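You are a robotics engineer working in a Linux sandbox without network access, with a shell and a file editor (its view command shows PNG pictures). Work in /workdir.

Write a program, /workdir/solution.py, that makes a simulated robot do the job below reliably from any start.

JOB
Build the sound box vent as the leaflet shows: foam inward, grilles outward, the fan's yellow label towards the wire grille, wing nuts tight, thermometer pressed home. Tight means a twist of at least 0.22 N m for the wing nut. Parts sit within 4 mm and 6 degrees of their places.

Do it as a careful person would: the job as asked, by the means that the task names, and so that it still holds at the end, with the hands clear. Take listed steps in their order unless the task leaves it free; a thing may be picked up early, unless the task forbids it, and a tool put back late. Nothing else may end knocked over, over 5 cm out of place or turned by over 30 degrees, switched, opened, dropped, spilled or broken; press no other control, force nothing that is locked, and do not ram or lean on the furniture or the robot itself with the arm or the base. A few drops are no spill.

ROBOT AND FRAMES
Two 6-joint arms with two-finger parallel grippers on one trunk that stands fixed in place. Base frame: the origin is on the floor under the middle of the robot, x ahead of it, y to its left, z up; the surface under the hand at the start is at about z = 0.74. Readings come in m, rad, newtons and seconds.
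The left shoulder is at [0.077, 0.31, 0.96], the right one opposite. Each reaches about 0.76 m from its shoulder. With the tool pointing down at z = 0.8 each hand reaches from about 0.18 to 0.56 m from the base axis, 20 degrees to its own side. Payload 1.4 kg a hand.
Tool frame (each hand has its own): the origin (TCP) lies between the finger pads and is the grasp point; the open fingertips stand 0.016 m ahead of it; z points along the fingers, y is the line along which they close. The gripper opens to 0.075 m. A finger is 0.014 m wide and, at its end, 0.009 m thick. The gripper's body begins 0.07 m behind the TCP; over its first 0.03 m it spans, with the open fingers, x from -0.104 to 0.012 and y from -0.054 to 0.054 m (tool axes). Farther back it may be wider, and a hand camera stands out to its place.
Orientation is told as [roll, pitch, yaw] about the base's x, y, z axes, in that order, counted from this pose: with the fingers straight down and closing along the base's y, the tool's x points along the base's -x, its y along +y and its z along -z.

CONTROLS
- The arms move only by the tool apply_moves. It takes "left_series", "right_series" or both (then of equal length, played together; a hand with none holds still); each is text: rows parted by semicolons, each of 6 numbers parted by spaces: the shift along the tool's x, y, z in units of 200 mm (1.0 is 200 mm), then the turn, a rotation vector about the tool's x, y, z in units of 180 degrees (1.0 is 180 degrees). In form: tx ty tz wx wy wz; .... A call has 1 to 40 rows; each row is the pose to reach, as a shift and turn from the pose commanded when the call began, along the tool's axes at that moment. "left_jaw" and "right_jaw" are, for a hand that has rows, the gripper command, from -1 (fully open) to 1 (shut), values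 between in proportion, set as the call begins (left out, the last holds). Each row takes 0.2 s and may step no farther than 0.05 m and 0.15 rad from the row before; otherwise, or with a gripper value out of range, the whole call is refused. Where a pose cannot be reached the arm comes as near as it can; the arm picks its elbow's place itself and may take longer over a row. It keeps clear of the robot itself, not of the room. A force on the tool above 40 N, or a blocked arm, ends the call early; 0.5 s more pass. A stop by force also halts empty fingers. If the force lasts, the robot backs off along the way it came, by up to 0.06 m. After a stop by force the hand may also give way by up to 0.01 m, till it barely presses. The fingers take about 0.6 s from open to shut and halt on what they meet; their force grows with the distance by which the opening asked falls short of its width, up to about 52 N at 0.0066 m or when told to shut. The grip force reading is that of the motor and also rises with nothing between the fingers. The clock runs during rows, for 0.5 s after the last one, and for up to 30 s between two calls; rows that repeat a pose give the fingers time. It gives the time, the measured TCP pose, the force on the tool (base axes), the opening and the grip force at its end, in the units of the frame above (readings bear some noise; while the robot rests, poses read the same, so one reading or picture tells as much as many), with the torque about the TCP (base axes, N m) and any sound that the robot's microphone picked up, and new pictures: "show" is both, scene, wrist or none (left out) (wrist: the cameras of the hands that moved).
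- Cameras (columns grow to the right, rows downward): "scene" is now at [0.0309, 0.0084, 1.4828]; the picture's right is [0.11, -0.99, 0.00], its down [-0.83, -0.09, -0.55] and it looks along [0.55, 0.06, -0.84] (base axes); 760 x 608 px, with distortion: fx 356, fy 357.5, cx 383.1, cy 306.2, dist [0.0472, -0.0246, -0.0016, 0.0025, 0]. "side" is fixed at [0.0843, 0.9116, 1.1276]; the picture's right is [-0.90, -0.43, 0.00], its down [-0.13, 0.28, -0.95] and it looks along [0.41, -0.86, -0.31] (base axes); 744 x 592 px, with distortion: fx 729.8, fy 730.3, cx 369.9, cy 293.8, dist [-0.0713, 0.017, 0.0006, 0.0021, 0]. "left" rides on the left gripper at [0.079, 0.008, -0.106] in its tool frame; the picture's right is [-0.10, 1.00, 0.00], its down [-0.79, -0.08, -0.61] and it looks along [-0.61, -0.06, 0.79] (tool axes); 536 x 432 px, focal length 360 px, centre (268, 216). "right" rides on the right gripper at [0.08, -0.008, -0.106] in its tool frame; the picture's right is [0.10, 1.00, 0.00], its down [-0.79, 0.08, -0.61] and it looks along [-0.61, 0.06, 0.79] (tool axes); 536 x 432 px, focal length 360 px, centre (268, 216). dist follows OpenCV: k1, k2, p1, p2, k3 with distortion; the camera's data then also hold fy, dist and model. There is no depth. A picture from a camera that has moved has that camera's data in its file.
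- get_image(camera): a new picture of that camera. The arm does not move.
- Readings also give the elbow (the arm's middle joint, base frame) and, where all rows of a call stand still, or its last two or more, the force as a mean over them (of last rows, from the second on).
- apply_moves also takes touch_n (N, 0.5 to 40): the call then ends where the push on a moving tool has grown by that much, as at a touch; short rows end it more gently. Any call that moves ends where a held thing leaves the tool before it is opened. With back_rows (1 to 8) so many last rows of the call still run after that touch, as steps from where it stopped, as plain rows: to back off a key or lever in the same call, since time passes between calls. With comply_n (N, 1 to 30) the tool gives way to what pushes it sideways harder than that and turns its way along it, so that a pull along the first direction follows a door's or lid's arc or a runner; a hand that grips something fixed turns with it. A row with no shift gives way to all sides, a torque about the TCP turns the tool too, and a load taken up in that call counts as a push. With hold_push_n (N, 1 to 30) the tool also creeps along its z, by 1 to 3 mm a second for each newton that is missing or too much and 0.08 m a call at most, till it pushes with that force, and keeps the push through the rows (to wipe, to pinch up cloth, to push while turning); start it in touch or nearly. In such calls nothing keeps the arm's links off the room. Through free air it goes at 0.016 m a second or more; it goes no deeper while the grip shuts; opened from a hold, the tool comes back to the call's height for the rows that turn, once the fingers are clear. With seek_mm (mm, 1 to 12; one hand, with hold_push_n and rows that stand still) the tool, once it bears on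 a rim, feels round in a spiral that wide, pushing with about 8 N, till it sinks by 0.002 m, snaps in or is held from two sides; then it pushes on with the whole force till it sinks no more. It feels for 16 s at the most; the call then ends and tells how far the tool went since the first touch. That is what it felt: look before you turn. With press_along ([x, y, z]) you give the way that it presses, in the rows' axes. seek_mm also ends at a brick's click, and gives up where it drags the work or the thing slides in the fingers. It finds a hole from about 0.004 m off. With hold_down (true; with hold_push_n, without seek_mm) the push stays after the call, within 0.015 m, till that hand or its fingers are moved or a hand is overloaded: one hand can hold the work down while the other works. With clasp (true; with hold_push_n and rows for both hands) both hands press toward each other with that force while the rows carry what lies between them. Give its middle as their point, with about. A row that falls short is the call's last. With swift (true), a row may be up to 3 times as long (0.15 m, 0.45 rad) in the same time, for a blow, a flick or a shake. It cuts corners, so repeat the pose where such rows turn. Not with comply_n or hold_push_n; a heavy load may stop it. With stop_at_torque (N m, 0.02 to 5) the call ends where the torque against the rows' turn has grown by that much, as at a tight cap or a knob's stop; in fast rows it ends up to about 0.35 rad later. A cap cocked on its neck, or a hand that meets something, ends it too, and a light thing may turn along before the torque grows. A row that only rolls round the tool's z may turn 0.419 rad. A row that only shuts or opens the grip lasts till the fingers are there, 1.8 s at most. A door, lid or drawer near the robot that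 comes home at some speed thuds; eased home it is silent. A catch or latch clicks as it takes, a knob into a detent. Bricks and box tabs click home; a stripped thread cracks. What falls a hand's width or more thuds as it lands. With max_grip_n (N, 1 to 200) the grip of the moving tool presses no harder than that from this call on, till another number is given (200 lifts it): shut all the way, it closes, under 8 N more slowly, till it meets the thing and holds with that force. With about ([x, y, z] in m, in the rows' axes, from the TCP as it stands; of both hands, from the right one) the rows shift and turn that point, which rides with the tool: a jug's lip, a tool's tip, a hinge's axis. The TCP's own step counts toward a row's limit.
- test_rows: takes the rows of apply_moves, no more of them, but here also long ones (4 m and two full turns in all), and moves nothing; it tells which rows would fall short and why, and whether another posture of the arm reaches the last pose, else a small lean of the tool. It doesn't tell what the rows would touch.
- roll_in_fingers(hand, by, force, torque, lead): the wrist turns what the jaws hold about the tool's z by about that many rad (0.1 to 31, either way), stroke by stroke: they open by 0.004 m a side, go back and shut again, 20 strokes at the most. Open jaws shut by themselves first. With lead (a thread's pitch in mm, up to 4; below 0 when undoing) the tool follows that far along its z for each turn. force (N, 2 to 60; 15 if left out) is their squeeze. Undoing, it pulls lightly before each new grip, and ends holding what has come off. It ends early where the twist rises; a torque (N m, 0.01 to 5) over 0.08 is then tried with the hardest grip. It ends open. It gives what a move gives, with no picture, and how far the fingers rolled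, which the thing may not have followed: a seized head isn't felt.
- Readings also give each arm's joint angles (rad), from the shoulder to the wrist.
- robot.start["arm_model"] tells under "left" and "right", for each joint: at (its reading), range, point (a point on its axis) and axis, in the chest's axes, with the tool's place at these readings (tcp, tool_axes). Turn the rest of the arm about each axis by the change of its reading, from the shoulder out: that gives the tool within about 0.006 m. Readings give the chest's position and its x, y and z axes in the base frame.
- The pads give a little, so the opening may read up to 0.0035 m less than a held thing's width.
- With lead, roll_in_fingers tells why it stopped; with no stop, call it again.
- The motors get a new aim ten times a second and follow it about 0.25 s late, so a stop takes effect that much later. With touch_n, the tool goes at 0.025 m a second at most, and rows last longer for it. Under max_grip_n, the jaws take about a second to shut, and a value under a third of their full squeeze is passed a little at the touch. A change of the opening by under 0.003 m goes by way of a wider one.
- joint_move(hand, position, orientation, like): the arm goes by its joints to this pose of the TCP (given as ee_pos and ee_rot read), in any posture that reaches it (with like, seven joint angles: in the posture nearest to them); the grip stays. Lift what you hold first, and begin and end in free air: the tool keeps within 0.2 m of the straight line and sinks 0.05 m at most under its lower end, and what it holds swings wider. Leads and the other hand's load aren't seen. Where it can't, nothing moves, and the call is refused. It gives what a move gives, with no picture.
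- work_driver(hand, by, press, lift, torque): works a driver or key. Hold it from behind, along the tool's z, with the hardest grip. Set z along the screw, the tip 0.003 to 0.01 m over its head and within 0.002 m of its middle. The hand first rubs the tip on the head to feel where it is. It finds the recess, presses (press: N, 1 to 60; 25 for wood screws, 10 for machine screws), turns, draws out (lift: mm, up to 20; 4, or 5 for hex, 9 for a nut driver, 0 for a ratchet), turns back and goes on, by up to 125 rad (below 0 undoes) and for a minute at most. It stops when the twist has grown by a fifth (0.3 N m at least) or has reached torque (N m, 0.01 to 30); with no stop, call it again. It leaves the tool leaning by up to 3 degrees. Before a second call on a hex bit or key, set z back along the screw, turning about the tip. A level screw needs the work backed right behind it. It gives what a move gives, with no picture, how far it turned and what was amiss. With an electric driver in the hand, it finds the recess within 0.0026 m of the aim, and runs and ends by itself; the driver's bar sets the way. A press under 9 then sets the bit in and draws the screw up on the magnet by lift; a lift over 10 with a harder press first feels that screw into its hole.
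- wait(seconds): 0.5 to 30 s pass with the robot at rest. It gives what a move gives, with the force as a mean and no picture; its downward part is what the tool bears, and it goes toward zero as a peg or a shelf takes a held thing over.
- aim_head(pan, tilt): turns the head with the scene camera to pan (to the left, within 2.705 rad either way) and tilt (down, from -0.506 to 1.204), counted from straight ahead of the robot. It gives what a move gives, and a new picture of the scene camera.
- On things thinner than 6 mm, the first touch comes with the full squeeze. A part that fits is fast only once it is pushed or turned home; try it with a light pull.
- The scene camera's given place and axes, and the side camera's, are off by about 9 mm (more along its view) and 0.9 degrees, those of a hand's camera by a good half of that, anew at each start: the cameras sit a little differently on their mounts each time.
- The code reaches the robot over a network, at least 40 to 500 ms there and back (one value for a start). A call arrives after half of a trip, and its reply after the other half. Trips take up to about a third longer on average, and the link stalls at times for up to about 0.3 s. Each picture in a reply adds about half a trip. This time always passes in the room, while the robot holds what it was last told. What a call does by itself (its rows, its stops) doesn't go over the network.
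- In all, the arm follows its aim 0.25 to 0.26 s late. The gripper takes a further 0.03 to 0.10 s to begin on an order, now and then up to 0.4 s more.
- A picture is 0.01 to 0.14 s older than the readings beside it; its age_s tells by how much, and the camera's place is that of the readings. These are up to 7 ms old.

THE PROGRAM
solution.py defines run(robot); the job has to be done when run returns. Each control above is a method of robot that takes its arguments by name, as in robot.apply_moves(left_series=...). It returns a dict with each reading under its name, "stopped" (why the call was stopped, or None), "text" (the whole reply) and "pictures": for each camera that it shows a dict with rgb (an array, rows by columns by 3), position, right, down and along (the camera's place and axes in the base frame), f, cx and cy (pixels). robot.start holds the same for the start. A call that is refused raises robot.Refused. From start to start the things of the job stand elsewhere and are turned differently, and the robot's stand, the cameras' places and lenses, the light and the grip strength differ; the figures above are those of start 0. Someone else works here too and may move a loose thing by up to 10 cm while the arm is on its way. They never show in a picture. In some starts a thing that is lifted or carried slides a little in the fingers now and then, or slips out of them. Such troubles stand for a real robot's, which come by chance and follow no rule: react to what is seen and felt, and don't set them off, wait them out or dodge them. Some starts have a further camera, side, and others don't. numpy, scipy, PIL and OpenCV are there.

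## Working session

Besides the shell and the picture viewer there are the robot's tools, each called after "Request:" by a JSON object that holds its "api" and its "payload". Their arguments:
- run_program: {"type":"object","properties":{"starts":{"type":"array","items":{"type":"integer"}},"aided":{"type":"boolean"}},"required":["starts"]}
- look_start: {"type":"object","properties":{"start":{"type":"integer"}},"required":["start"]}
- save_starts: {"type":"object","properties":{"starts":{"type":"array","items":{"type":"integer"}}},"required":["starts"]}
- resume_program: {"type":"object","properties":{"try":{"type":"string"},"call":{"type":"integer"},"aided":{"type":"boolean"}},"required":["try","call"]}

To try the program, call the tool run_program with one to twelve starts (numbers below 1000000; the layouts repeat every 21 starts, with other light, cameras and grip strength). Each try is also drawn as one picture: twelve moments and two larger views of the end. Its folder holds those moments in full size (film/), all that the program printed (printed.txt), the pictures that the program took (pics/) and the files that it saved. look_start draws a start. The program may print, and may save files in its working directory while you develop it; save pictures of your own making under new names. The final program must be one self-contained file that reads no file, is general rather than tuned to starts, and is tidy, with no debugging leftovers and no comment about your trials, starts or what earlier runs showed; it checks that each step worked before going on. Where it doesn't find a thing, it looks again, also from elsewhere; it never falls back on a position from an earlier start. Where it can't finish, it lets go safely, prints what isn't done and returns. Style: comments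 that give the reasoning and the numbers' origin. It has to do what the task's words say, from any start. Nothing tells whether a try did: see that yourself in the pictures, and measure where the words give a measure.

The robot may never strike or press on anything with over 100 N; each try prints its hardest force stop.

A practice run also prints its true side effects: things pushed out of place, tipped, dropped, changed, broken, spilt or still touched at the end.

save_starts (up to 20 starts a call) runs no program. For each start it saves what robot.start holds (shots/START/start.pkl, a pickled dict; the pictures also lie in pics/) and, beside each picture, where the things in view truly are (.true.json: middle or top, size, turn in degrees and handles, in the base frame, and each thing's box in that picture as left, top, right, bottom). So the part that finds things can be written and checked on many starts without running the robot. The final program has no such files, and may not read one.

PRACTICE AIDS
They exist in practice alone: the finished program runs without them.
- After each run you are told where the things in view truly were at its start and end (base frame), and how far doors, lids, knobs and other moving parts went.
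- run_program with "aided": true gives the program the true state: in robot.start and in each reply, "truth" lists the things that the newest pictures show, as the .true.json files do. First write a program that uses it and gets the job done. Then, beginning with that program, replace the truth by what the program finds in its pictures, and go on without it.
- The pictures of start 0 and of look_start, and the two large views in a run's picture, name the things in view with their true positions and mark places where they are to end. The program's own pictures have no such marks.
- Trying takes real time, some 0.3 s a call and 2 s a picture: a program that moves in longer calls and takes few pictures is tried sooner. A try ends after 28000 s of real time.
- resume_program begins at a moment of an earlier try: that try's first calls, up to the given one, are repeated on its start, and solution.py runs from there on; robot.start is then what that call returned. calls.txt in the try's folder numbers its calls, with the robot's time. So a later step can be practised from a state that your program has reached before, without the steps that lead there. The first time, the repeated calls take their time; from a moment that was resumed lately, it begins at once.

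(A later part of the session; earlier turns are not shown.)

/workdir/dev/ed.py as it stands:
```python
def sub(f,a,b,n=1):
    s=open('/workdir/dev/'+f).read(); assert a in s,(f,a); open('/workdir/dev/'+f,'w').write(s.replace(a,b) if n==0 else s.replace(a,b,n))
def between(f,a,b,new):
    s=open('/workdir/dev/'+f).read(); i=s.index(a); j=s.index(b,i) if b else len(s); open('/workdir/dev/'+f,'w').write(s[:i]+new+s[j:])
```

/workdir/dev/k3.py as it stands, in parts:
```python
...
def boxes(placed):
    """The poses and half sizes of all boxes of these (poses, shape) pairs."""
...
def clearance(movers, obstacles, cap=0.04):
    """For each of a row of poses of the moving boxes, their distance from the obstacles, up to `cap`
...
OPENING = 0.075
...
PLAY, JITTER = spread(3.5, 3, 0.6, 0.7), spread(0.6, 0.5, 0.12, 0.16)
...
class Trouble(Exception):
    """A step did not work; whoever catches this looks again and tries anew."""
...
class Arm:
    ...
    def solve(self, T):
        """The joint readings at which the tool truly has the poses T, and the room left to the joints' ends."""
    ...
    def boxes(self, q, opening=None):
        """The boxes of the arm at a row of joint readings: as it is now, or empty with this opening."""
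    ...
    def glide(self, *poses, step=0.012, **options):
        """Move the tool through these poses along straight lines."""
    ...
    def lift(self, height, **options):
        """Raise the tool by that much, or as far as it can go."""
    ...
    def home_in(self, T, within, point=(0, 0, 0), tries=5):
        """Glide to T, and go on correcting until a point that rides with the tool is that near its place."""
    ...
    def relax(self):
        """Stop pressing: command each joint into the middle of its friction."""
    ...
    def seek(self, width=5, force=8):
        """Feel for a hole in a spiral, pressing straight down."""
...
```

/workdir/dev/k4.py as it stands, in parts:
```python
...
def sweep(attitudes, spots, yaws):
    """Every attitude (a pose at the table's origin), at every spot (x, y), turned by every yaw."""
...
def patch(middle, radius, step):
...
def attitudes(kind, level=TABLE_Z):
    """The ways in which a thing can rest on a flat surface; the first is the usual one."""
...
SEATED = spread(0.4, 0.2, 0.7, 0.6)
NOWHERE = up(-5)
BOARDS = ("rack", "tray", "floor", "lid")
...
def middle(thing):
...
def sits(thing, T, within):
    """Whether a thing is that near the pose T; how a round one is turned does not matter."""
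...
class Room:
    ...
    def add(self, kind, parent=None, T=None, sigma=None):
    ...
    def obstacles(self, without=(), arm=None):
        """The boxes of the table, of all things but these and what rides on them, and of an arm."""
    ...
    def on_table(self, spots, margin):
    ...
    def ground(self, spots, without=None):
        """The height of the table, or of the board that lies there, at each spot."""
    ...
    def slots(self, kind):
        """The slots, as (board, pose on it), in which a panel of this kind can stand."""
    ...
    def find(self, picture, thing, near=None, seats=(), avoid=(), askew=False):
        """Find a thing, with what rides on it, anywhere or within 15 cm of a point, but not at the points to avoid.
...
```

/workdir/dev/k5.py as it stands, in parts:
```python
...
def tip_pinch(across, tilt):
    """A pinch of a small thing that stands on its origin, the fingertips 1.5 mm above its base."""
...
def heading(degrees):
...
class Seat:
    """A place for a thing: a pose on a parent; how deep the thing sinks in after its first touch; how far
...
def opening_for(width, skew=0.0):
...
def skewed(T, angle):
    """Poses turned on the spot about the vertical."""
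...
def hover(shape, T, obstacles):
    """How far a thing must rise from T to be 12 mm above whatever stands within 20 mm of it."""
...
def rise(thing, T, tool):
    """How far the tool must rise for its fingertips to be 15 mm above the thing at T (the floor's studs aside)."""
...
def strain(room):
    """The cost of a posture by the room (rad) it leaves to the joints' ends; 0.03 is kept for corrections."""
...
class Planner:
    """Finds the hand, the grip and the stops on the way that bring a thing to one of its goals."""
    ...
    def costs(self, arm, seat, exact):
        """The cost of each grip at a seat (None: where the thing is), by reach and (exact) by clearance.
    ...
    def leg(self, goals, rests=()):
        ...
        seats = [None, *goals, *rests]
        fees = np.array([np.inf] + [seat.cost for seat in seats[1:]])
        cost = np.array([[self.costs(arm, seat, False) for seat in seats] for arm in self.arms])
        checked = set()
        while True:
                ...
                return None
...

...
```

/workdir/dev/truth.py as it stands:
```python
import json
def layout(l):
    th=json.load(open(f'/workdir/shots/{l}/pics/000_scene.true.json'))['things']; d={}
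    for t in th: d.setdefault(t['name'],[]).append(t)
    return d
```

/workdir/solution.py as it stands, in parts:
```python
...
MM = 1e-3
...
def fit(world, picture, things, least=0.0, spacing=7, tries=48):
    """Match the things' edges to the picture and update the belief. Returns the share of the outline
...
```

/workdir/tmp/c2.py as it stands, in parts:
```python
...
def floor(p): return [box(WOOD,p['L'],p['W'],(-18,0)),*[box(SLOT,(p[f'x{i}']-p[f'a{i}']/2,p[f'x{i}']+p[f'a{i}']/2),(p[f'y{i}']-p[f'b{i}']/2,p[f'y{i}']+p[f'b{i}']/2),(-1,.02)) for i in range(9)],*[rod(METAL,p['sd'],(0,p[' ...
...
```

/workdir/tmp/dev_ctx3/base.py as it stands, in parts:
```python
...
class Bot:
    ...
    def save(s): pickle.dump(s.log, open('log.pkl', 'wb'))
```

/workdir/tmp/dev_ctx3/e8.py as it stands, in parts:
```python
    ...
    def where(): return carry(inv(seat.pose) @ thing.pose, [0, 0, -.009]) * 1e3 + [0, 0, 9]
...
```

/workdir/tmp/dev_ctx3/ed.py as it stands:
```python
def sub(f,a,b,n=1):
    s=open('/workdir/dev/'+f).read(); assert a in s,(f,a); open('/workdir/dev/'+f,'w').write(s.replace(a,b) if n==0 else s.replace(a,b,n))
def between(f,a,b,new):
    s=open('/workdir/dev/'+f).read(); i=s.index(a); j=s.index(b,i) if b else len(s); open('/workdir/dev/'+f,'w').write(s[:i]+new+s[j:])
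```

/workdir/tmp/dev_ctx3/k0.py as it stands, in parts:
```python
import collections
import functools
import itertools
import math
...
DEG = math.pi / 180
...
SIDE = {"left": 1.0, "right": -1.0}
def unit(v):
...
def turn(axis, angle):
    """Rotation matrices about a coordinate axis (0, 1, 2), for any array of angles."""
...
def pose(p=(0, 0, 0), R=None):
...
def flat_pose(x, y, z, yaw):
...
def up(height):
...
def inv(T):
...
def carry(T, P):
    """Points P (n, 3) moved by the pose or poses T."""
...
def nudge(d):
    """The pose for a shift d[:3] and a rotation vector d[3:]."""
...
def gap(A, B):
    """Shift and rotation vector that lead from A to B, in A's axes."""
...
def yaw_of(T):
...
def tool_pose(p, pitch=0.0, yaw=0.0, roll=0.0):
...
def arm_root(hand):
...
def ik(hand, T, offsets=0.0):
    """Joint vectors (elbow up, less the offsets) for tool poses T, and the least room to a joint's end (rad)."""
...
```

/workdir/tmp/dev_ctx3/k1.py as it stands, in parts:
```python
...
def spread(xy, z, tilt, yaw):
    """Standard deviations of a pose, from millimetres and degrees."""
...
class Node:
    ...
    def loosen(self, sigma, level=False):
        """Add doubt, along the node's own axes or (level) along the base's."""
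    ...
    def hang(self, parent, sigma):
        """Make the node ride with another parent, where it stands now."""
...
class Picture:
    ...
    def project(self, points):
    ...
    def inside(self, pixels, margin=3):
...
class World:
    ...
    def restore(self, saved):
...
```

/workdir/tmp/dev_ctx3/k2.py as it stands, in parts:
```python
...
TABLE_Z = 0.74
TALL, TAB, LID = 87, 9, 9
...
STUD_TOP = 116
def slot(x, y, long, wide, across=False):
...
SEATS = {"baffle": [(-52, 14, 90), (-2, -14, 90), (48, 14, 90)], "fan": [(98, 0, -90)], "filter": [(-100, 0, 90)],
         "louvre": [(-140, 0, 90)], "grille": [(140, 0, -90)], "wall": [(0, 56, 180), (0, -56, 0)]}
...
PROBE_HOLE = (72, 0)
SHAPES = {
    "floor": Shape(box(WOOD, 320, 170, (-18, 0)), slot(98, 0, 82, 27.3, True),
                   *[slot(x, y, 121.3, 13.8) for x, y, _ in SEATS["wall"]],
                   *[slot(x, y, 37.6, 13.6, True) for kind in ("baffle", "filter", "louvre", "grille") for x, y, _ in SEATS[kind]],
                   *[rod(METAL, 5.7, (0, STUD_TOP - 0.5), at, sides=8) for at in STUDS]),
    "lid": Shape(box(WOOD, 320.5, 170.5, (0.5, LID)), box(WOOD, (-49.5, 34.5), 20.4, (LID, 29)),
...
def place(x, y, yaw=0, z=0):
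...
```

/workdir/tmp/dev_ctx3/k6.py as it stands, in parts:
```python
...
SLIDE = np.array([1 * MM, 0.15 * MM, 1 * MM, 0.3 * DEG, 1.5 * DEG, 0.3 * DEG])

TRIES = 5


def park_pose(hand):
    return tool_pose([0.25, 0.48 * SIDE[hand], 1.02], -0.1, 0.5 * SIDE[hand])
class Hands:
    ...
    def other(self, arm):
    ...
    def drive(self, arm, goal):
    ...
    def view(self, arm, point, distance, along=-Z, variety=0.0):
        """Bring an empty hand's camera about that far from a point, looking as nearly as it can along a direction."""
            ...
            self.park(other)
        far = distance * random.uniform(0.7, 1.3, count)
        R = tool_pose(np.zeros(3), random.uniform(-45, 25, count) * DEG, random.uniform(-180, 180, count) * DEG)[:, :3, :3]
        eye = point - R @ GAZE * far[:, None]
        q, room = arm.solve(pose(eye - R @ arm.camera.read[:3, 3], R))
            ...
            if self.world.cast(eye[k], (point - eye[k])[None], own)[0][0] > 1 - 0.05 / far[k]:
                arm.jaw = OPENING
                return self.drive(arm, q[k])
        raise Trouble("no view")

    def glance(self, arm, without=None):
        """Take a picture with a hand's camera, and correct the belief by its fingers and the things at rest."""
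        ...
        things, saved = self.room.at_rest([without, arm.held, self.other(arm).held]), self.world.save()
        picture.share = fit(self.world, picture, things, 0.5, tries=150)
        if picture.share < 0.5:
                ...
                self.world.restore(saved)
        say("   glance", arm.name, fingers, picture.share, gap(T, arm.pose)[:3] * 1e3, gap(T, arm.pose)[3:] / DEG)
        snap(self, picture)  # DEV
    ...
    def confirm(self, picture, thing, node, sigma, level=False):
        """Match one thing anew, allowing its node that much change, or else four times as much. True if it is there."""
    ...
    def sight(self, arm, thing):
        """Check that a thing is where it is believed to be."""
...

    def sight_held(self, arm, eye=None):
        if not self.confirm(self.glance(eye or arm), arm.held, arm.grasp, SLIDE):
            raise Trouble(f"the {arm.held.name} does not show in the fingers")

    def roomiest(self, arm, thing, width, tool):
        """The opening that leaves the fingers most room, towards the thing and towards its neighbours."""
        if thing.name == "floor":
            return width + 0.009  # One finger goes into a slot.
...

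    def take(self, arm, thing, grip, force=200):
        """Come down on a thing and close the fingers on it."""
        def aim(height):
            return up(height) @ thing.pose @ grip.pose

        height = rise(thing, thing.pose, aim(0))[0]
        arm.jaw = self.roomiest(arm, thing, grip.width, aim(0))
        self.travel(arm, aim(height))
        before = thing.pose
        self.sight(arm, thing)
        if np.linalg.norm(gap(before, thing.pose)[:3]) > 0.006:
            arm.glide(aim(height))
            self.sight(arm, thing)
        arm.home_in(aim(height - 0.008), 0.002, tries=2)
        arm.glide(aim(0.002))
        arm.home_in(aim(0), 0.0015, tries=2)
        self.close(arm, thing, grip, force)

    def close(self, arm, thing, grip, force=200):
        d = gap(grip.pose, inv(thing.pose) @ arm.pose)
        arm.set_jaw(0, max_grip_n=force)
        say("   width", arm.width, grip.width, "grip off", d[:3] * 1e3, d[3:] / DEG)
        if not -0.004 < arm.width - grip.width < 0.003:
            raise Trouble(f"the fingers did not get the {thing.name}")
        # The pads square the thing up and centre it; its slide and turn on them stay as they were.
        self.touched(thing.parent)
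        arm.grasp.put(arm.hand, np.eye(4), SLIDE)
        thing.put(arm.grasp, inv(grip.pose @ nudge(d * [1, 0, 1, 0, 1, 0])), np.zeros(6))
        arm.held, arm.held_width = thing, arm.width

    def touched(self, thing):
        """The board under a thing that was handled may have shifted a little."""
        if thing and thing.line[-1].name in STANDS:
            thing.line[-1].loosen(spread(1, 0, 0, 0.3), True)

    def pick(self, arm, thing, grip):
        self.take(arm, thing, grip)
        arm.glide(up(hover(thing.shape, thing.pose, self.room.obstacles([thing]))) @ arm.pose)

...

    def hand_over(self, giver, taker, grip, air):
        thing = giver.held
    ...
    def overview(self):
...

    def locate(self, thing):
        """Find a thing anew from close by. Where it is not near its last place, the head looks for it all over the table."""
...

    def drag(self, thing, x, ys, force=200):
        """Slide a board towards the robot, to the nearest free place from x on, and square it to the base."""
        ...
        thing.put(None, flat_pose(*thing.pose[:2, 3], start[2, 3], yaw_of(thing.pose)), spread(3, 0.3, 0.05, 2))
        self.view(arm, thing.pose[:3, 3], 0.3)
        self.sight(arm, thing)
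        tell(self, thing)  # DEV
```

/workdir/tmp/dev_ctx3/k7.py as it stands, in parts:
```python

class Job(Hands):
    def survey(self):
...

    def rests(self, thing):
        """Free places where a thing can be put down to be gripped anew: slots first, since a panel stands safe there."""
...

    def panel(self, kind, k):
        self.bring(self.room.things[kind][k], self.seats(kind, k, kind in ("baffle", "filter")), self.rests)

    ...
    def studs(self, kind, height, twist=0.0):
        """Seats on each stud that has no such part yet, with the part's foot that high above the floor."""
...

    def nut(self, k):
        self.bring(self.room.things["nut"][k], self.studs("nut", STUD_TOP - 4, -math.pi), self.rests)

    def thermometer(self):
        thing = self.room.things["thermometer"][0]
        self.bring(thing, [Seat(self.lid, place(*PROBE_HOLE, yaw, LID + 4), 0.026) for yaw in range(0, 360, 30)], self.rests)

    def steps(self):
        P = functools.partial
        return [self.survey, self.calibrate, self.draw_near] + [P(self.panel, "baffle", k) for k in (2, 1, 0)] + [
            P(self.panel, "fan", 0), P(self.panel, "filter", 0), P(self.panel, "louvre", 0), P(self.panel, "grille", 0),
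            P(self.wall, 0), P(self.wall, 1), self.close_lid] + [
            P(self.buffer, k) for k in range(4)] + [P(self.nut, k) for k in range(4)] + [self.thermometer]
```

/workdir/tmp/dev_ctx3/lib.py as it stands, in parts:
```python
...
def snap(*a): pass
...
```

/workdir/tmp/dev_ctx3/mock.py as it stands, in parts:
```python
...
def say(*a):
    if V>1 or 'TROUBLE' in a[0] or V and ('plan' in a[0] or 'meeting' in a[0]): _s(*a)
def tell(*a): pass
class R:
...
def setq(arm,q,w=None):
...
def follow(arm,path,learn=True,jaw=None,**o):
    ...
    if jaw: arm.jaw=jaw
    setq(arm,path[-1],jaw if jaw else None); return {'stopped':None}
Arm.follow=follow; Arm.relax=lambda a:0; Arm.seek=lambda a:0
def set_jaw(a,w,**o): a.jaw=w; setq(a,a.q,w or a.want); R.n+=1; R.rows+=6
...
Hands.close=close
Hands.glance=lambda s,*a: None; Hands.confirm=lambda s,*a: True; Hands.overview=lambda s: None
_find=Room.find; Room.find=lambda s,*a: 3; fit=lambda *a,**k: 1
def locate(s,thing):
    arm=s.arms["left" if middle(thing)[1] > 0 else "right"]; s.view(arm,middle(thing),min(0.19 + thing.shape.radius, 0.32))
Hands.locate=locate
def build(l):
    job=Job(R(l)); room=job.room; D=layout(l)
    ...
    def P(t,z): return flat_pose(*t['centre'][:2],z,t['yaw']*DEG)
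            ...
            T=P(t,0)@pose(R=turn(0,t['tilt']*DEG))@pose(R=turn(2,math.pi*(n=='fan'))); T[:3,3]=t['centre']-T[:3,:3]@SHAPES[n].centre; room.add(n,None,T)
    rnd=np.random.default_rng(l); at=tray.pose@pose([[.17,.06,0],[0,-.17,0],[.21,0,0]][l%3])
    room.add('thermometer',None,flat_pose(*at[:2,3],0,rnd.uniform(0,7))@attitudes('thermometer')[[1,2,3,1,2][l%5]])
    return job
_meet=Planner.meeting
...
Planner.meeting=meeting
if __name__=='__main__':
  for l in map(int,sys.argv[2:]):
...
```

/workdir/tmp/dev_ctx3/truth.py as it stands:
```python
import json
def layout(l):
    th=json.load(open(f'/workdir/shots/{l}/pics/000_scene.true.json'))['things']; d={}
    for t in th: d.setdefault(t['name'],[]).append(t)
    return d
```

```bash
cd /workdir; python - <<'E'
exec(open('/workdir/dev/ed.py').read())
sub('k6.py','''

TRIES = 5
''','''# Half the length of the part of a panel that goes into its slot.
HALF_TAB = dict(baffle=0.018, filter=0.018, louvre=0.018, grille=0.018, fan=0.04, wall=0.06)
TRIES = 7
''')
sub('k6.py','''        far = distance * random.uniform(0.7, 1.3, count)
        R = tool_pose(np.zeros(3), random.uniform(-45, 25, count) * DEG, random.uniform(-180, 180, count) * DEG)[:, :3, :3]
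''','''        far = distance * np.where(np.arange(count) % 3, random.uniform(0.7, 1.3, count), random.uniform(1.3, 2.2, count))
        R = tool_pose(np.zeros(3), random.uniform(-45, 25, count) * DEG, random.uniform(-180, 180, count) * DEG)[:, :3, :3]
''')
sub('k6.py','''                arm.jaw = OPENING
                return self.drive(arm, q[k])
''','''                arm.jaw = OPENING
                return self.drive(arm, q[k])
''')
between('k6.py','        picture.share = fit(self.world, picture, things, 0.5','        say("   glance"','''        picture.share = fit(self.world, picture, things, 0.33, tries=150)
        if picture.share < 0.5:
            # The hand may be farther off than reckoned; a wider search counts only if it finds clearly more.
            first, least = self.world.save(), max(picture.share + 0.04, 0.38)
            self.world.restore(saved)
            arm.hand.loosen(2 * PLAY)
            share = fit(self.world, picture, things, least, tries=200)
            say("   loosened after", picture.share, share)
            if share > least:
                picture.share = share
            else:
                self.world.restore(first)
''')
between('k6.py','    def sight_held(self','    def roomiest','''    def sight_held(self, arm, eye=None):
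        picture = self.glance(eye or arm)
        if not self.confirm(picture, arm.held, arm.grasp, SLIDE):
            raise Trouble(f"the {arm.held.name} does not show in the fingers")
        return picture

''')
between('k6.py','    def take(self','    def touched','''    def take(self, arm, thing, grip, force=200):
        """Come down on a thing and close the fingers on it."""
        def aim(height):
            return up(height) @ skewed(thing.pose @ grip.pose, grip.skew)

        height = rise(thing, thing.pose, aim(0))[0]
        arm.jaw = self.roomiest(arm, thing, opening_for(grip.width, grip.skew) - 0.014, aim(0))
        self.travel(arm, aim(height))
        before = thing.pose
        self.sight(arm, thing)
        if np.linalg.norm(gap(before, thing.pose)[:3]) > 0.006:
            arm.glide(aim(height))
            self.sight(arm, thing)
        arm.home_in(aim(height - 0.008), 0.002, tries=2)
        arm.glide(aim(0.002))
        if np.linalg.norm(gap(arm.pose, aim(0))[:3]) > 0.011:
            raise Trouble(f"the hand is held up on its way to the {thing.name}")
        arm.home_in(aim(0), 0.0015, tries=2)
        if grip.skew:
            thing.put(None, aim(0) @ inv(grip.pose), np.zeros(6))
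        self.close(arm, thing, grip, force)

    def close(self, arm, thing, grip, force=200):
        d = gap(grip.pose, inv(thing.pose) @ arm.pose)
        arm.set_jaw(0, max_grip_n=force)
        say("   width", arm.width, grip.width, "grip off", d[:3] * 1e3, d[3:] / DEG)
        # A disc on a panel's face, 3 mm thick, may or may not be between the pads.
        if not -0.0055 < arm.width - grip.width < 0.003:
            raise Trouble(f"the fingers did not get the {thing.name}")
        # The pads square the thing up and centre it; its slide and turn on them stay as they were.
        self.touched(thing.parent)
        arm.grasp.put(arm.hand, np.eye(4), SLIDE * (1 + 6 * abs(grip.skew)))
        thing.put(arm.grasp, inv(grip.pose @ nudge(d * [1, 0, 1, 0, 1, 0])), np.zeros(6))
        arm.held, arm.held_width = thing, arm.width

''')
between('k6.py','        arm.glide(up(hover(','    def hand_over','''        arm.lift(hover(thing.shape, thing.pose, self.room.obstacles([thing])))

    def let_go(self, arm, parent, sigma):
        thing = arm.held
        arm.relax()
        arm.set_jaw(self.roomiest(arm, thing, arm.width, arm.pose))
        thing.hang(parent, sigma)
        self.touched(parent)
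        arm.held = None
        arm.lift(rise(thing, thing.pose, arm.pose)[0])

    def lower(self, arm, seat, eye=None):
        """Carry the held thing over a seat and bring it home there; `eye` is the hand that watches."""
        thing, half = arm.held, HALF_TAB.get(arm.held.name, 0) * bool(seat.depth)
        # A tab goes in by one corner, the other 4 mm higher: then only its thickness has to meet the slot.
        side = math.copysign(1, carry(inv(thing.pose), arm.pose[:3, 3])[0])
        foot = thing.shape.corners[:, 2].min() * Z + side * half * X

        def tool(height, x=-0.0035, y=0.0, cocked=1.0):
            lean = pose(foot + [side * x, y, 0], turn(1, side * cocked * 0.002 / half)) @ pose(-foot) if half else np.eye(4)
            return up(height) @ seat.pose @ lean @ inv(thing.pose) @ arm.pose

        def move(T, within, tries):
            arm.home_in(T, within, carry(inv(arm.pose) @ thing.pose, foot), tries)

        def press(*poses):
            arm.glide(*poses, step=0.004, learn=False)
            say("   down", above() * 1e3, gap(seat.pose, thing.pose)[:3] * 1e3, gap(seat.pose, thing.pose)[3:] / DEG, arm.force)

        def above():
            return (carry(thing.pose, foot) - carry(seat.pose, foot))[2]

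        height = hover(thing.shape, seat.pose, self.room.obstacles([thing])) + 0.003 * bool(half)
        self.travel(arm, tool(height, y=seat.aside))
        if self.sight_held(arm).share < 0.33 and not eye:
            raise Trouble("the place does not show")
        if eye:
            self.view(eye, carry(seat.pose, np.zeros(3)) + [0, 0.13 * SIDE[eye.name] * (thing.name == "lid"), 0], 0.27, [0, -SIDE[eye.name], -0.8])
            self.sight_held(arm, eye)
        for h in np.arange(height, seat.depth + 0.02, -0.03):
            move(tool(h, y=seat.aside), 0.0015, 2)
            if above() > h + 0.008:
                raise Trouble(f"the {thing.name} is held up on its way down")
        if not seat.depth:
            move(tool(0.007), 0.002, 2)
            return press(tool(-0.003))
        for attempt in range(3):
            if attempt or height > seat.depth + 0.02:
                move(tool(seat.depth + 0.008), 0.001, 2)
                self.sight_held(arm, eye)
            move(tool(seat.depth + 0.005), 0.0007, 3)
            if half:
                # The arm is soft (about 0.7 N a mm), so the corner is rubbed across the slot with some 4 N,
                # drops in, slides to the slot's end, and the rest of the tab follows.
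                rubbed = [tool(seat.depth - 0.006, y=y) for y in (0, 0.005, -0.005, 0)]
                if attempt:
                    press(rubbed[0])
                    arm.seek()
                press(*rubbed[3 * bool(attempt):], tool(seat.depth - 0.007, 0.0025), tool(-0.003, 0.001, cocked=0), tool(-0.003, 0, cocked=0))
            else:
                press(tool(seat.depth - 0.01))
                if above() > seat.depth - 0.0035:
                    arm.seek()
                    say("   sought", above() * 1e3, gap(seat.pose, thing.pose)[:3] * 1e3, gap(seat.pose, thing.pose)[3:] / DEG, arm.force)
                if 0.001 < above() < seat.depth - 0.0035:
                    press(up(-0.004 - above()) @ arm.pose)
            self.touched(seat.parent)
            if above() < 0.0038:
                return
            arm.relax()
            arm.lift(seat.depth + 0.008 - above(), learn=False)
        raise Trouble(f"the {thing.name} does not go home")

    def put(self, arm, seat):
        """Put the held thing in its seat, let go, and see that it is there."""
        thing = arm.held
        self.lower(arm, seat, self.other(arm) if thing.name == "lid" else None)
        self.let_go(arm, seat.parent, SEATED)
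        if seat.depth:
            thing.put(seat.parent, seat.T, spread(1, 2, 1, 1))
        else:
            thing.put(None, pose([*thing.pose[:2, 3], seat.pose[2, 3]], seat.pose[:3, :3]), np.zeros(6))
            thing.loosen(spread(2, 0.3, 0.3, 4), True)
        self.sight(arm, thing)
        say("   lies", gap(seat.pose, thing.pose)[:3] * 1e3, gap(seat.pose, thing.pose)[3:] / DEG)
        tell(self, thing)  # DEV
        if seat.depth:
            if not sits(thing, seat.pose, spread(4, 3.5 + 20 * (thing.name == "thermometer"), 6, 6)):
                raise Trouble(f"the {thing.name} does not sit right")
            thing.put(seat.parent, seat.T, SEATED)

''')
between('k6.py','    def locate(self','    def drag(self','''    def examine(self, thing, point, seats, attempt):
        """Look for a thing near a point from close by. A fair match has to show again in a second view."""
        earlier = None
        for look in range(3):
            arm = self.arms["left" if point[1] > 0 else "right"]
            # A standing panel is seen aslant, so that its face shows.
            face = thing.pose[:3, 1] * (thing.name in SEATS and abs(thing.pose[2, 1]) < 0.3)
            along = face * np.sign(face @ (point - arm_root(arm.name))) - Z
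            self.view(arm, point, min(0.19 + thing.shape.radius, 0.32) + 0.05 * (attempt > 0 and not look), along, 0.15 * bool(attempt + look))
            picture, saved = self.glance(arm, thing), self.world.save()
            merit = self.room.find(picture, thing, point, seats, askew=attempt > 0)
            snap(self, picture, thing)  # DEV
            if merit < 0.4:
                self.world.restore(saved)
                return False
            point = middle(thing)
            plain = picture.inside(picture.project(point), 30) and (
                thing.name != "fan" or abs(unit(point - picture.camera.pose[:3, 3]) @ thing.pose[:3, 1]) > 0.3)
            if plain and (merit > 1.5 or earlier is not None and sits(thing, earlier, spread(8, 6, 15, 15))):
                tell(self, thing)  # DEV
                return True
            earlier = thing.pose
        return False

    def locate(self, thing, seats=()):
        """Find a thing anew: where it was last; else where the head thinks it sees it; else all over the table."""
        last, tried = middle(thing), []
        spots = self.room.on_table(patch(last, 1.2, 0.2), 0.0)
        spots = sorted((spot for spot in spots if spot[0] < 0.8 and abs(spot[1]) < 0.7), key=lambda spot: np.linalg.norm(spot - last[:2]))
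        points = [last, None, last, None, None] + [np.append(spot, TABLE_Z + 0.03) for spot in spots[1:]]
        for attempt, point in enumerate(points):
            if point is None:
                if self.room.find(self.overview(), thing, None, seats, tried) < 0.3:
                    continue
                point = middle(thing)
            with contextlib.suppress(Trouble):
                if self.examine(thing, point, seats, attempt):
                    thing.sure = True
                    return
            tried.append(point)
            thing.put(None, NOWHERE, np.zeros(6))
        thing.put(None, pose(last), np.zeros(6))
        raise Trouble(f"the {thing.name} cannot be found")

    def review(self):
        """See with the head whether someone has moved a board."""
        picture = self.overview()
        for board in (self.room.things[kind][0] for kind in BOARDS):
            if not board.parent:
                saved, before = self.world.save(), board.pose
                merit = self.room.find(picture, board, middle(board))
                if merit < 0.8 or np.linalg.norm(middle(board) - carry(before, board.shape.centre)) < 0.015:
                    self.world.restore(saved)

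    def recover(self):
        """After trouble: open a hand that has lost its load, and lift both hands clear. Returns the hand that still holds."""
        for arm in self.arms.values():
            if arm.held and arm.width < arm.held_width - 0.004:
                x, y = middle(arm.held)[:2]
                arm.held.put(None, flat_pose(x, y, self.room.ground(np.array([[x, y]]), arm.held)[0], yaw_of(arm.held.pose)), np.zeros(6))
                arm.held = None
            if not arm.held and arm.jaw == 0:
                arm.set_jaw(opening_for(max(arm.width, 0.02)))
            if arm.pose[2, 3] < 0.93:
                arm.lift(0.04, learn=False)
        return next((arm for arm in self.arms.values() if arm.held), None)

    def bring(self, thing, goals, finish=None):
        """Bring a thing to one of the goals, whatever regrips, searches and new tries that takes."""
        holder, troubles = None, 0
        for _ in range(2 * TRIES):
            try:
                if not holder and not thing.sure:
                    self.locate(thing, goals)
                    for seat in goals:
                        if thing.parent is seat.parent and np.allclose(thing.T, seat.T):
                            return seat
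                planner = Planner(self.room, thing, holder, variety=min(troubles, 3))
                leg = planner.leg(goals) or planner.leg(goals, self.rests(thing))
                if leg:
                    arm, grip, seat = leg
                    if not holder:
                        self.pick(arm, thing, grip)
                    if seat in goals:
                        (finish or self.put)(arm, seat)
                        return seat
                    self.put(arm, seat)
                    holder = None
                    continue
                meeting = planner.meeting(goals)
                if not meeting:
                    troubles += 2
                    raise Trouble("no way to bring the " + thing.name)
                giver, grip, taker, other_grip, air = meeting
                if not holder:
                    self.pick(giver, thing, grip)
                self.hand_over(giver, taker, other_grip, air)
                holder = taker
            except Trouble as trouble:
                say("  TROUBLE", trouble, self.rig.robot.n)
                troubles += 1
                if troubles >= TRIES:
                    raise
                with contextlib.suppress(Trouble):
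                    self.recover()
                    if troubles % 2 == 0 or "place" in str(trouble):
                        self.review()
                holder, thing.sure = next((arm for arm in self.arms.values() if arm.held), None), False
        raise Trouble(f"the {thing.name} could not be put in its place")

    def rests(self, thing):
        """Places where a thing can be put down to be gripped anew: slots, where a panel stands safest, and level free spots."""
        room, kind, around = self.room, thing.name, self.room.obstacles([thing])
        if kind == "lid":
            return []
        seats = [Seat(board, T, TAB * MM) for board, T in room.slots(kind)] if kind in SEATS else []
        spares = clearance(boxes([(np.array([up(0.011) @ seat.pose for seat in seats]).reshape(-1, 4, 4), thing.shape)]), around)
        seats = [seat for seat, spare in zip(seats, spares) if spare > 0.0015]
        spots = room.on_table(patch(np.array([0.42, 0]), 0.7, 0.025), 0.06)
        spots = spots[np.min([np.linalg.norm(spots - arm_root(hand)[:2], axis=1) for hand in SIDE], 0) < 0.54]
        levels = room.ground(spots, thing)
        on_floor = np.abs(levels - room.things["floor"][0].pose[2, 3]) < 0.005
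        on_floor &= np.abs(spots - room.things["floor"][0].pose[:2, 3]).max(1) < 0.17
        ways = attitudes(kind, 0)
        ways = ways[:1] + [way for way in ways[1:] if kind in SEATS and abs(way[2, 0]) > 0.9 and thing.pose[2, 2] < 0.5]
        for way in ways:
            poses = sweep([way], spots, np.arange(0, 360, 20) * DEG).reshape(len(spots), -1, 4, 4)
            poses[..., 2, 3] += levels[:, None]
            # All that it stands on must be level for 25 mm around, and nothing may stand within 25 mm of it.
            corners = carry(way, thing.shape.corners)
            reach = np.linalg.norm(corners[corners[:, 2] < 0.01, :2], axis=1).max() + 0.025
            level = np.all([np.abs(room.ground(spots + reach * heading(a)[:2], thing) - levels) < 0.002 for a in range(0, 360, 45)], 0)
            free = clearance(boxes([(up(0.025) @ poses.reshape(-1, 4, 4), thing.shape)]), around).reshape(len(spots), -1) > 0.024
            free &= (level & ~on_floor)[:, None]
            # The roomiest spots, 9 cm apart, are enough to choose from.
            rank = free.sum(1) + 100 * clearance(boxes([(up(0.07) @ poses[:, 0], thing.shape)]), around, 0.07) * free.any(1)
            while rank.max() > 0:
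                k = rank.argmax()
                seats += [Seat(room.table, inv(room.table.pose) @ T, cost=1.5) for T in poses[k, free[k]]]
                rank[np.linalg.norm(spots - spots[k], axis=1) < 0.09] = 0
        return seats

''')
sub('k6.py','''        self.view(arm, thing.pose[:3, 3], 0.3)
        self.sight(arm, thing)
''','''        self.view(arm, thing.pose[:3, 3], 0.3)
        self.sight(arm, thing)
        thing.sure = True
''')
sub('k0.py','import collections\n','import collections\nimport contextlib\n')
between('k7.py','    def rests(self','    def panel(','')
s=open('/workdir/dev/k7.py').read().replace(', self.rests)',')'); open('/workdir/dev/k7.py','w').write(s)
between('k7.py','    def nut(self','    def steps','''    def nut(self, k):
        # A nut slides 6.5 mm on to its stud before the thread takes.
        self.bring(self.room.things["nut"][k], self.studs("nut", STUD_TOP - 6.5, -math.pi), self.screw_on)

    def screw_on(self, arm, seat):
        """Set the held nut on its stud and run it down in half turns, the open fingers going back round the wings."""
        nut = arm.held
        self.lower(arm, seat)
        axis, grip, travel = pose(nut.pose[:3, 3]), arm.pose, seat.T[2, 3] - (TALL + LID + 8) * MM
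        nut.put(self.floor, seat.T, SEATED)
        arm.held = None

        def stroke(angles, drops, rows, **options):
            share = np.linspace(0, 1, rows + 1)[1:]
            turns = flat_pose(0, 0, -np.interp(share, (0, 1), drops), np.interp(share, (0, 1), angles))
            reply = arm.follow(list(arm.solve(axis @ turns @ inv(axis) @ grip)[0]), learn=False, swift=rows < 24, **options)
            d = gap(axis @ turns[-1] @ inv(axis) @ grip, arm.pose)
            say("   stroke", rows, reply["t"], d[:3] * 1e3, d[3:] / DEG, arm.force, np.array(reply[arm.name + "_wrist_torque"]) * 100, arm.width * 1e3)
            return reply

        for count in range(24):
            drop = min(count * PITCH / 2, travel)
            reply = stroke((0, -math.pi), (drop + 0.001, drop + 0.0015), 12 if count < 7 else 24, stop_at_torque=0.3)
            twist = reply[arm.name + "_wrist_torque"][2]
            angle = -((yaw_of(grip @ inv(arm.pose)) + 0.5) % (2 * math.pi) - 0.5)
            if reply["stopped"] and twist > 0.3:
                break
            arm.set_jaw(0.056)
            stroke((angle, 0), (drop, drop), 10)
            arm.set_jaw(0)
            if arm.width < 0.008:
                raise Trouble("the fingers have lost the nut")
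        else:
            raise Trouble("the nut does not get tight")
        say("   tight", count, angle / DEG, twist)
        nut.put(self.floor, up(-travel) @ seat.T @ flat_pose(0, 0, 0, angle), spread(0.5, 1.5, 1, 10))
        arm.relax()
        arm.set_jaw(0.056)
        arm.lift(0.035)
        self.sight(arm, nut)
        say("   lies", (inv(self.floor.pose) @ nut.pose)[:3, 3] * 1e3)
        tell(self, nut)  # DEV

    def thermometer(self):
        """Stand its stem in the lid's hole, as deep as the grip allows, and push it home with the fingertips."""
        thing, home = self.room.things["thermometer"][0], place(*PROBE_HOLE, 0, LID)
        self.bring(thing, [Seat(self.lid, place(*PROBE_HOLE, yaw, LID + out), (30 - out) * MM, cost=out / 10)
                           for out in (8, 18) for yaw in range(0, 360, 30)])
        thing.loosen(spread(0, 5, 0, 0))
        tips = self.lid.pose @ home @ up(0.0098) @ np.array([tip_pinch(heading(a), tilt) for a in range(0, 360, 20) for tilt in (0, 12, 24)])
        for push in (0.015, 0.028, 0.04):
            options = [(strain(np.minimum(*arm.solve(up(np.array([[-push], [0.04]])) @ tips)[1])) - 3 * tips[:, 2, 2] * -1, arm) for arm in self.arms.values()]
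            cost, arm = min(options, key=lambda option: option[0].min())
            grip = inv(self.lid.pose) @ tips[cost.argmin()]
            arm.jaw = 0.002
            self.travel(arm, up(0.04) @ self.lid.pose @ grip)
            self.glance(arm, thing)
            arm.home_in(up(0.025) @ self.lid.pose @ grip, 0.002, tries=2)
            arm.glide(up(-push) @ self.lid.pose @ grip, step=0.005, learn=False)
            say("   pushed", gap(self.lid.pose @ grip, arm.pose)[:3] * 1e3, arm.force)
            arm.relax()
            arm.lift(0.04)
            thing.put(self.lid, home, spread(0.5, 4, 1, 0))
            self.view(arm, middle(thing), 0.2, [1, 0, -0.7])
            self.sight(arm, thing)
            say("   lies", thing.T[:3, 3] * 1e3)
            if thing.T[2, 3] - home[2, 3] < 0.0025:
                return
        raise Trouble("the thermometer does not go home")

''')
sub('k7.py','class Job(Hands):','PITCH = 0.001\n\n\nclass Job(Hands):')
sub('mock.py','def locate(s,thing):\n','def locate(s,thing,seats=()):\n    thing.sure=True\n')
sub('mock.py','Hands.glance=lambda s,*a: None;','Hands.review=lambda s:0; Hands.glance=lambda s,*a: types.SimpleNamespace(share=1);')
sub('mock.py',"def tell(*a): pass","import types\ndef tell(*a): pass")
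sub('mock.py',"return {'stopped':None}","return {'stopped':'stop_at_torque' in o,'t':0,arm.name+'_wrist_torque':[0,0,1]}")
between('mock.py','    rnd=np.random.default_rng(l)','    return job','''    rnd=np.random.default_rng(l+SEED); at=TH.get(l) or (*(tray.pose@pose([[.17,.06,0],[0,-.17,0],[.21,0,0]][l%3]))[:2,3],0)
    T=flat_pose(0,0,0,rnd.uniform(0,7))@attitudes('thermometer')[at[2]]; T[:2,3]+=at[:2]-carry(T,SHAPES['thermometer'].centre)[:2]
    room.add('thermometer',None,T)
''')
sub('mock.py','def build(l):','''SEED=int(os.environ.get('SEED',0)); ONLY=eval(os.environ.get('ONLY','None'))
TH={0:(.385,-.407,3),1:(.432,-.422,0),2:(.507,-.584,0),3:(.555,-.283,1),4:(.556,-.447,0),5:(.66,-.27,0),6:(.69,-.17,0),7:(.5,-.58,0),8:(.745,-.259,0),10:(.675,-.222,0),13:(.342,-.305,1),16:(.72,-.2,0),19:(.73,-.25,0)}
def build(l):''')
E
export OMP_NUM_THREADS=1 OPENBLAS_NUM_THREADS=1; (python dev/mock.py 1 1 | cut -c1-200 > tmp/m1.txt 2>&1 &  python dev/mock.py 0 3 13 2>&1 | cut -c1-300; wait); tail -22 tmp/m1.txt
```

```text
3 bafL bafL bafL fanR filL louL louL griL walL walL lidL bufR bufR bufR bufL bufR bufL nutR nutR nutR nutL nutR nutL theR [] calls 314 rows 3783 cpu 66
  TROUBLE out of reach 99
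  TROUBLE out of reach 100
  TROUBLE out of reach 101
  TROUBLE out of reach 101
  TROUBLE out of reach 101
  TROUBLE out of reach 101
  TROUBLE out of reach 101
   why wall [0.45 0.34 0.76] [[190, 137], [0, 0]]
   why wall [ 0.43 -0.06  0.76] [[159, 4], [400, 17]]
13 bafL bafL bafL fanR filL louL louR griL walL lidR bufR bufR bufR bufR nutR nutR nutR nutR nutL theL theR [(9, 'out of reach'), (11, 'no way for the wall')] calls 272 rows 3424 cpu 88
  plan grille ((left [0.0 1.5 75.0] [-0.6 -0.0 -0.8] 1)) 3.40 2 0
  plan wall ((left [-60.0 2.2 75.0] [0.1 0.0 -1.0] 1)) 2.97 2 0
   why wall [0.57 0.44 0.76] [[153, 89], [0, 0]]
   why wall [0.43 0.05 0.76] [[316, 11], [182, 5]]
  plan drag [640.0 50.0] 0.008 8 ([550.0 50.0] [560.0 50.0])
  plan lid ((left [-5.1 -3.5 28.5] [0.1 0.4 -0.9] 1)) 27.60 3 0
  plan lid ((left [-3.0 0.0 28.0] [0.6 0.0 -0.8] 1)) 3.38 2 0
  plan lid ((left [-3.0 0.0 28.0] [0.6 0.0 -0.8] 1)) 3.38 2 0
  plan buffer ((right [0.0 -2.3 18.8] [0.0 0.3 -1.0] 3)) 4.90 7 0
  plan buffer ((right [-0.0 -0.1 18.1] [0.0 0.1 -1.0] 3)) 4.89 3 0
  plan buffer ((right [0.0 -6.3 17.7] [0.0 0.3 -1.0] 1)) 5.50 2 0
  plan buffer ((right [-0.0 -0.1 18.1] [0.0 0.1 -1.0] 231) (left [-1.5 -1.8 18.8] [0.2 0.2 -1.0] 1)) 11.31 207 0
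  plan buffer ((left [-1.5 -1.8 18.8] [0.2 0.2 -1.0] 1)) 4.92 4 0
  plan nut ((right [2.0 0.0 17.1] [0.0 0.0 -1.0] 48)) 3.90 7 0
  plan nut ((right [2.0 0.0 17.1] [0.0 0.0 -1.0] 48)) 3.94 4 0
  plan nut ((right [-0.1 0.0 18.1] [0.1 0.0 -1.0] 274) (left [2.0 0.0 17.1] [0.0 0.0 -1.0] 9)) 10.37 69 0
  plan nut ((left [2.0 0.0 17.1] [0.0 0.0 -1.0] 9)) 3.91 14 0
  plan nut ((right [-0.1 0.0 18.1] [0.1 0.0 -1.0] 256) (left [2.0 0.0 17.1] [0.0 0.0 -1.0] 9)) 10.38 65 0
  plan nut ((left [2.0 0.0 17.1] [0.0 0.0 -1.0] 9)) 3.92 7 0
  plan thermometer ((right [0.0 4.0 5.7] [0.0 -1.0 -0.0] 253) (right [0.0 4.5 15.6] [0.0 -0.4 -0.9] 11)) 8.67 175 0
  plan thermometer ((right [0.0 4.5 15.6] [0.0 -0.4 -0.9] 11)) 4.16 10 0
1 floL bafL bafL bafL fanR fanR filL louL louL griL walL lidL lidL bufR bufR bufR bufR bufL nutR nutR nutR nutL nutR nutL theR theR [(11, 'no way for the wall')] calls 324 rows 3790 cpu 101
```

```bash
cd /workdir; python - <<'E'
exec(open('/workdir/dev/ed.py').read())
sub('k5.py','''        cost = np.array([[self.costs(arm, seat, False) for seat in seats] for arm in self.arms])
''','''        # Until it is reckoned, clearance is taken to cost as much as a gap of 2 mm.
        cost = np.array([[self.costs(arm, seat, False) + 1 for seat in seats] for arm in self.arms])
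''')
sub('k6.py','''        side = math.copysign(1, carry(inv(thing.pose), arm.pose[:3, 3])[0])
        foot = thing.shape.corners[:, 2].min() * Z + side * half * X

        def tool(height, x=-0.0035, y=0.0, cocked=1.0):
            lean''','''        side, grip = 1, inv(thing.pose) @ arm.pose
        if half:
            # It is the corner nearer to the fingers, unless the joints' ends say otherwise.
            room = arm.solve(up(np.array([[0], [0.1]])) @ seat.pose @ pose(R=turn(1, np.array([0.002, -0.002]) / half)) @ grip)[1].min(0)
            side = (1, -1)[np.argmax(np.minimum(room, 0.05) + 0.1 * grip[0, 3] * np.array([1, -1]))]
        foot = thing.shape.corners[:, 2].min() * Z + side * half * X

        def tool(height, x=-0.0035, y=0.0, cocked=1.0):
            lean''')
sub('k6.py','''            poses = sweep([way], spots, np.arange(0, 360, 20) * DEG)''','''            poses = sweep([way], spots, np.arange(0, 360, 360 if kind == "buffer" else 20) * DEG)''')
sub('k6.py','''        spots = spots[np.min([np.linalg.norm(spots - arm_root(hand)[:2], axis=1) for hand in SIDE], 0) < 0.54]
''','''        far = np.min([np.linalg.norm(spots - arm_root(hand)[:2], axis=1) for hand in SIDE], 0)
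        spots, far = spots[far < 0.54], far[far < 0.54]
''')
between('k6.py','            # The roomiest spots','        return seats','''            # Spots 8 cm apart are enough to choose from: the roomy ones, at an easy reach.
            rank = 1 + free.mean(1) + 10 * clearance(boxes([(up(0.07) @ poses[:, 0], thing.shape)]), around, 0.07) - 4 * np.abs(far - 0.36)
            rank *= free.any(1)
            while rank.max() > 0:
                k = rank.argmax()
                seats += [Seat(room.table, inv(room.table.pose) @ T, cost=1.5) for T in poses[k, free[k]]]
                rank[np.linalg.norm(spots - spots[k], axis=1) < 0.08] = 0
''')
E
cat > mockall.sh <<'E'
#!/bin/bash
# mockall.sh verbose layouts...
cd /workdir; export OMP_NUM_THREADS=1 OPENBLAS_NUM_THREADS=1; V=$1; shift
printf '%s\n' "$@" | xargs -P2 -I{} sh -c "python dev/mock.py $V {} > tmp/mock_{}.txt 2>&1"
for l in "$@"; do tail -1 tmp/mock_$l.txt | cut -c1-330; done
E
chmod +x mockall.sh; ./mockall.sh 1 1 13
```

```text
1 floL bafL bafL bafL fanR fanR filL louL louL griL walL lidL lidL bufR bufR bufR bufR bufL nutR nutR nutR nutL nutR nutL theR theR [(11, 'no way for the wall')] calls 324 rows 3840 cpu 47
13 bafL bafL bafL fanR filL louL louR griL griR walL lidR bufR bufR bufR bufR nutR nutR nutR nutR nutL theL theL [(11, 'no way for the wall')] calls 291 rows 3678 cpu 50
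```

```bash
cd /workdir; python - <<'E'
exec(open('/workdir/dev/ed.py').read())
between('mock.py',"if __name__=='__main__':",None,'''_bring=Hands.bring
def tele(s,thing,goals,finish=None): thing.put(goals[0].parent,goals[0].T,SEATED); thing.sure=True
def upto(l,n):
    job=build(l); Hands.bring=tele
    for k,step in list(enumerate(job.steps()))[2:n]:
        if k==12: tele(job,job.lid,[Seat(job.floor,place(0,0,0,TALL))])
        elif k==2:
            try: step()
            except Trouble as e: print('drag',e)
        else: step()
    Hands.bring=_bring; return job
if __name__=='__main__' and len(sys.argv)>2:
  for l in map(int,sys.argv[2:]):
    R.n=R.rows=0; job=upto(l,ONLY[0] if ONLY else 0); L.clear(); t=time.time(); bad=[]
    for k,step in list(enumerate(job.steps()))[ONLY[0] if ONLY else 1:ONLY[1] if ONLY else None]:
        saved=job.world.save()
        try: step()
        except (Trouble,Stop) as e:
            bad.append((k,str(e)))
            for a in job.arms.values(): a.held=None; setq(a,ik(a.name,park_pose(a.name))[0])
            if 2<k<21:
                job.world.restore(saved); Hands.bring=tele
                tele(job,job.lid,[Seat(job.floor,place(0,0,0,TALL))]) if k==12 else step()
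                Hands.bring=_bring
    print(l,' '.join(L),bad,'calls',R.n,'rows',R.rows,'cpu %.0f'%(time.time()-t),flush=True)
''')
E
cat > tmp/w1.py <<'E'
import sys; sys.argv=['m','1']
exec(open('/workdir/dev/mock.py').read()); R.n=R.rows=0
job=upto(13,11); th=job.room.things['wall'][1]; rs=job.rests(th); P=Planner(job.room,th); A=job.arms['left']
goal=min(job.seats("wall",0)+job.seats("wall",1),key=lambda s:-s.pose[0,3])
c0=np.isfinite(P.costs(A,None,True)); cg=[np.isfinite(P.costs(a,goal,True)) for a in P.arms]
print(len(rs),c0.sum(),[c.sum() for c in cg]); print([(P.ways.pose[g,:3,3]*1e3,P.ways.pose[g,:3,2],P.ways.pose[g,1,1]) for g in np.flatnonzero(cg[0])])
import collections; C=collections.defaultdict(list)
for s in rs:
    c=[np.isfinite(P.costs(a,s,True)) for a in P.arms]
    C[tuple((s.pose[:3,3]*1e3).round())].append('%d:%d/%d,%d'%(round(yaw_of(s.pose)/DEG),(c[0]&c0).sum(),(c[0]&cg[0]).sum(),(c[1]&cg[1]).sum()))
for k,v in C.items(): print(*k,*v)
E
export OMP_NUM_THREADS=1 OPENBLAS_NUM_THREADS=1; python tmp/w1.py | cut -c1-400
```

```text
6 137 [np.int64(4), np.int64(17)]
[(array([24. ,  2.2, 75. ]), array([-0.53, -0.  , -0.85]), np.float64(-1.0)), (array([ 0. ,  2.2, 75. ]), array([-0.41, -0.  , -0.91]), np.float64(-1.0)), (array([12. ,  2.2, 75. ]), array([-0.41, -0.  , -0.91]), np.float64(-1.0)), (array([24. ,  2.2, 75. ]), array([-0.41, -0.  , -0.91]), np.float64(-1.0))]
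449.0 288.0 758.0 0:137/0,0 180:0/4,0
449.0 343.0 758.0 0:137/0,0 180:0/4,0
430.0 -56.0 758.0 97:0/4,17 -83:4/0,0
```

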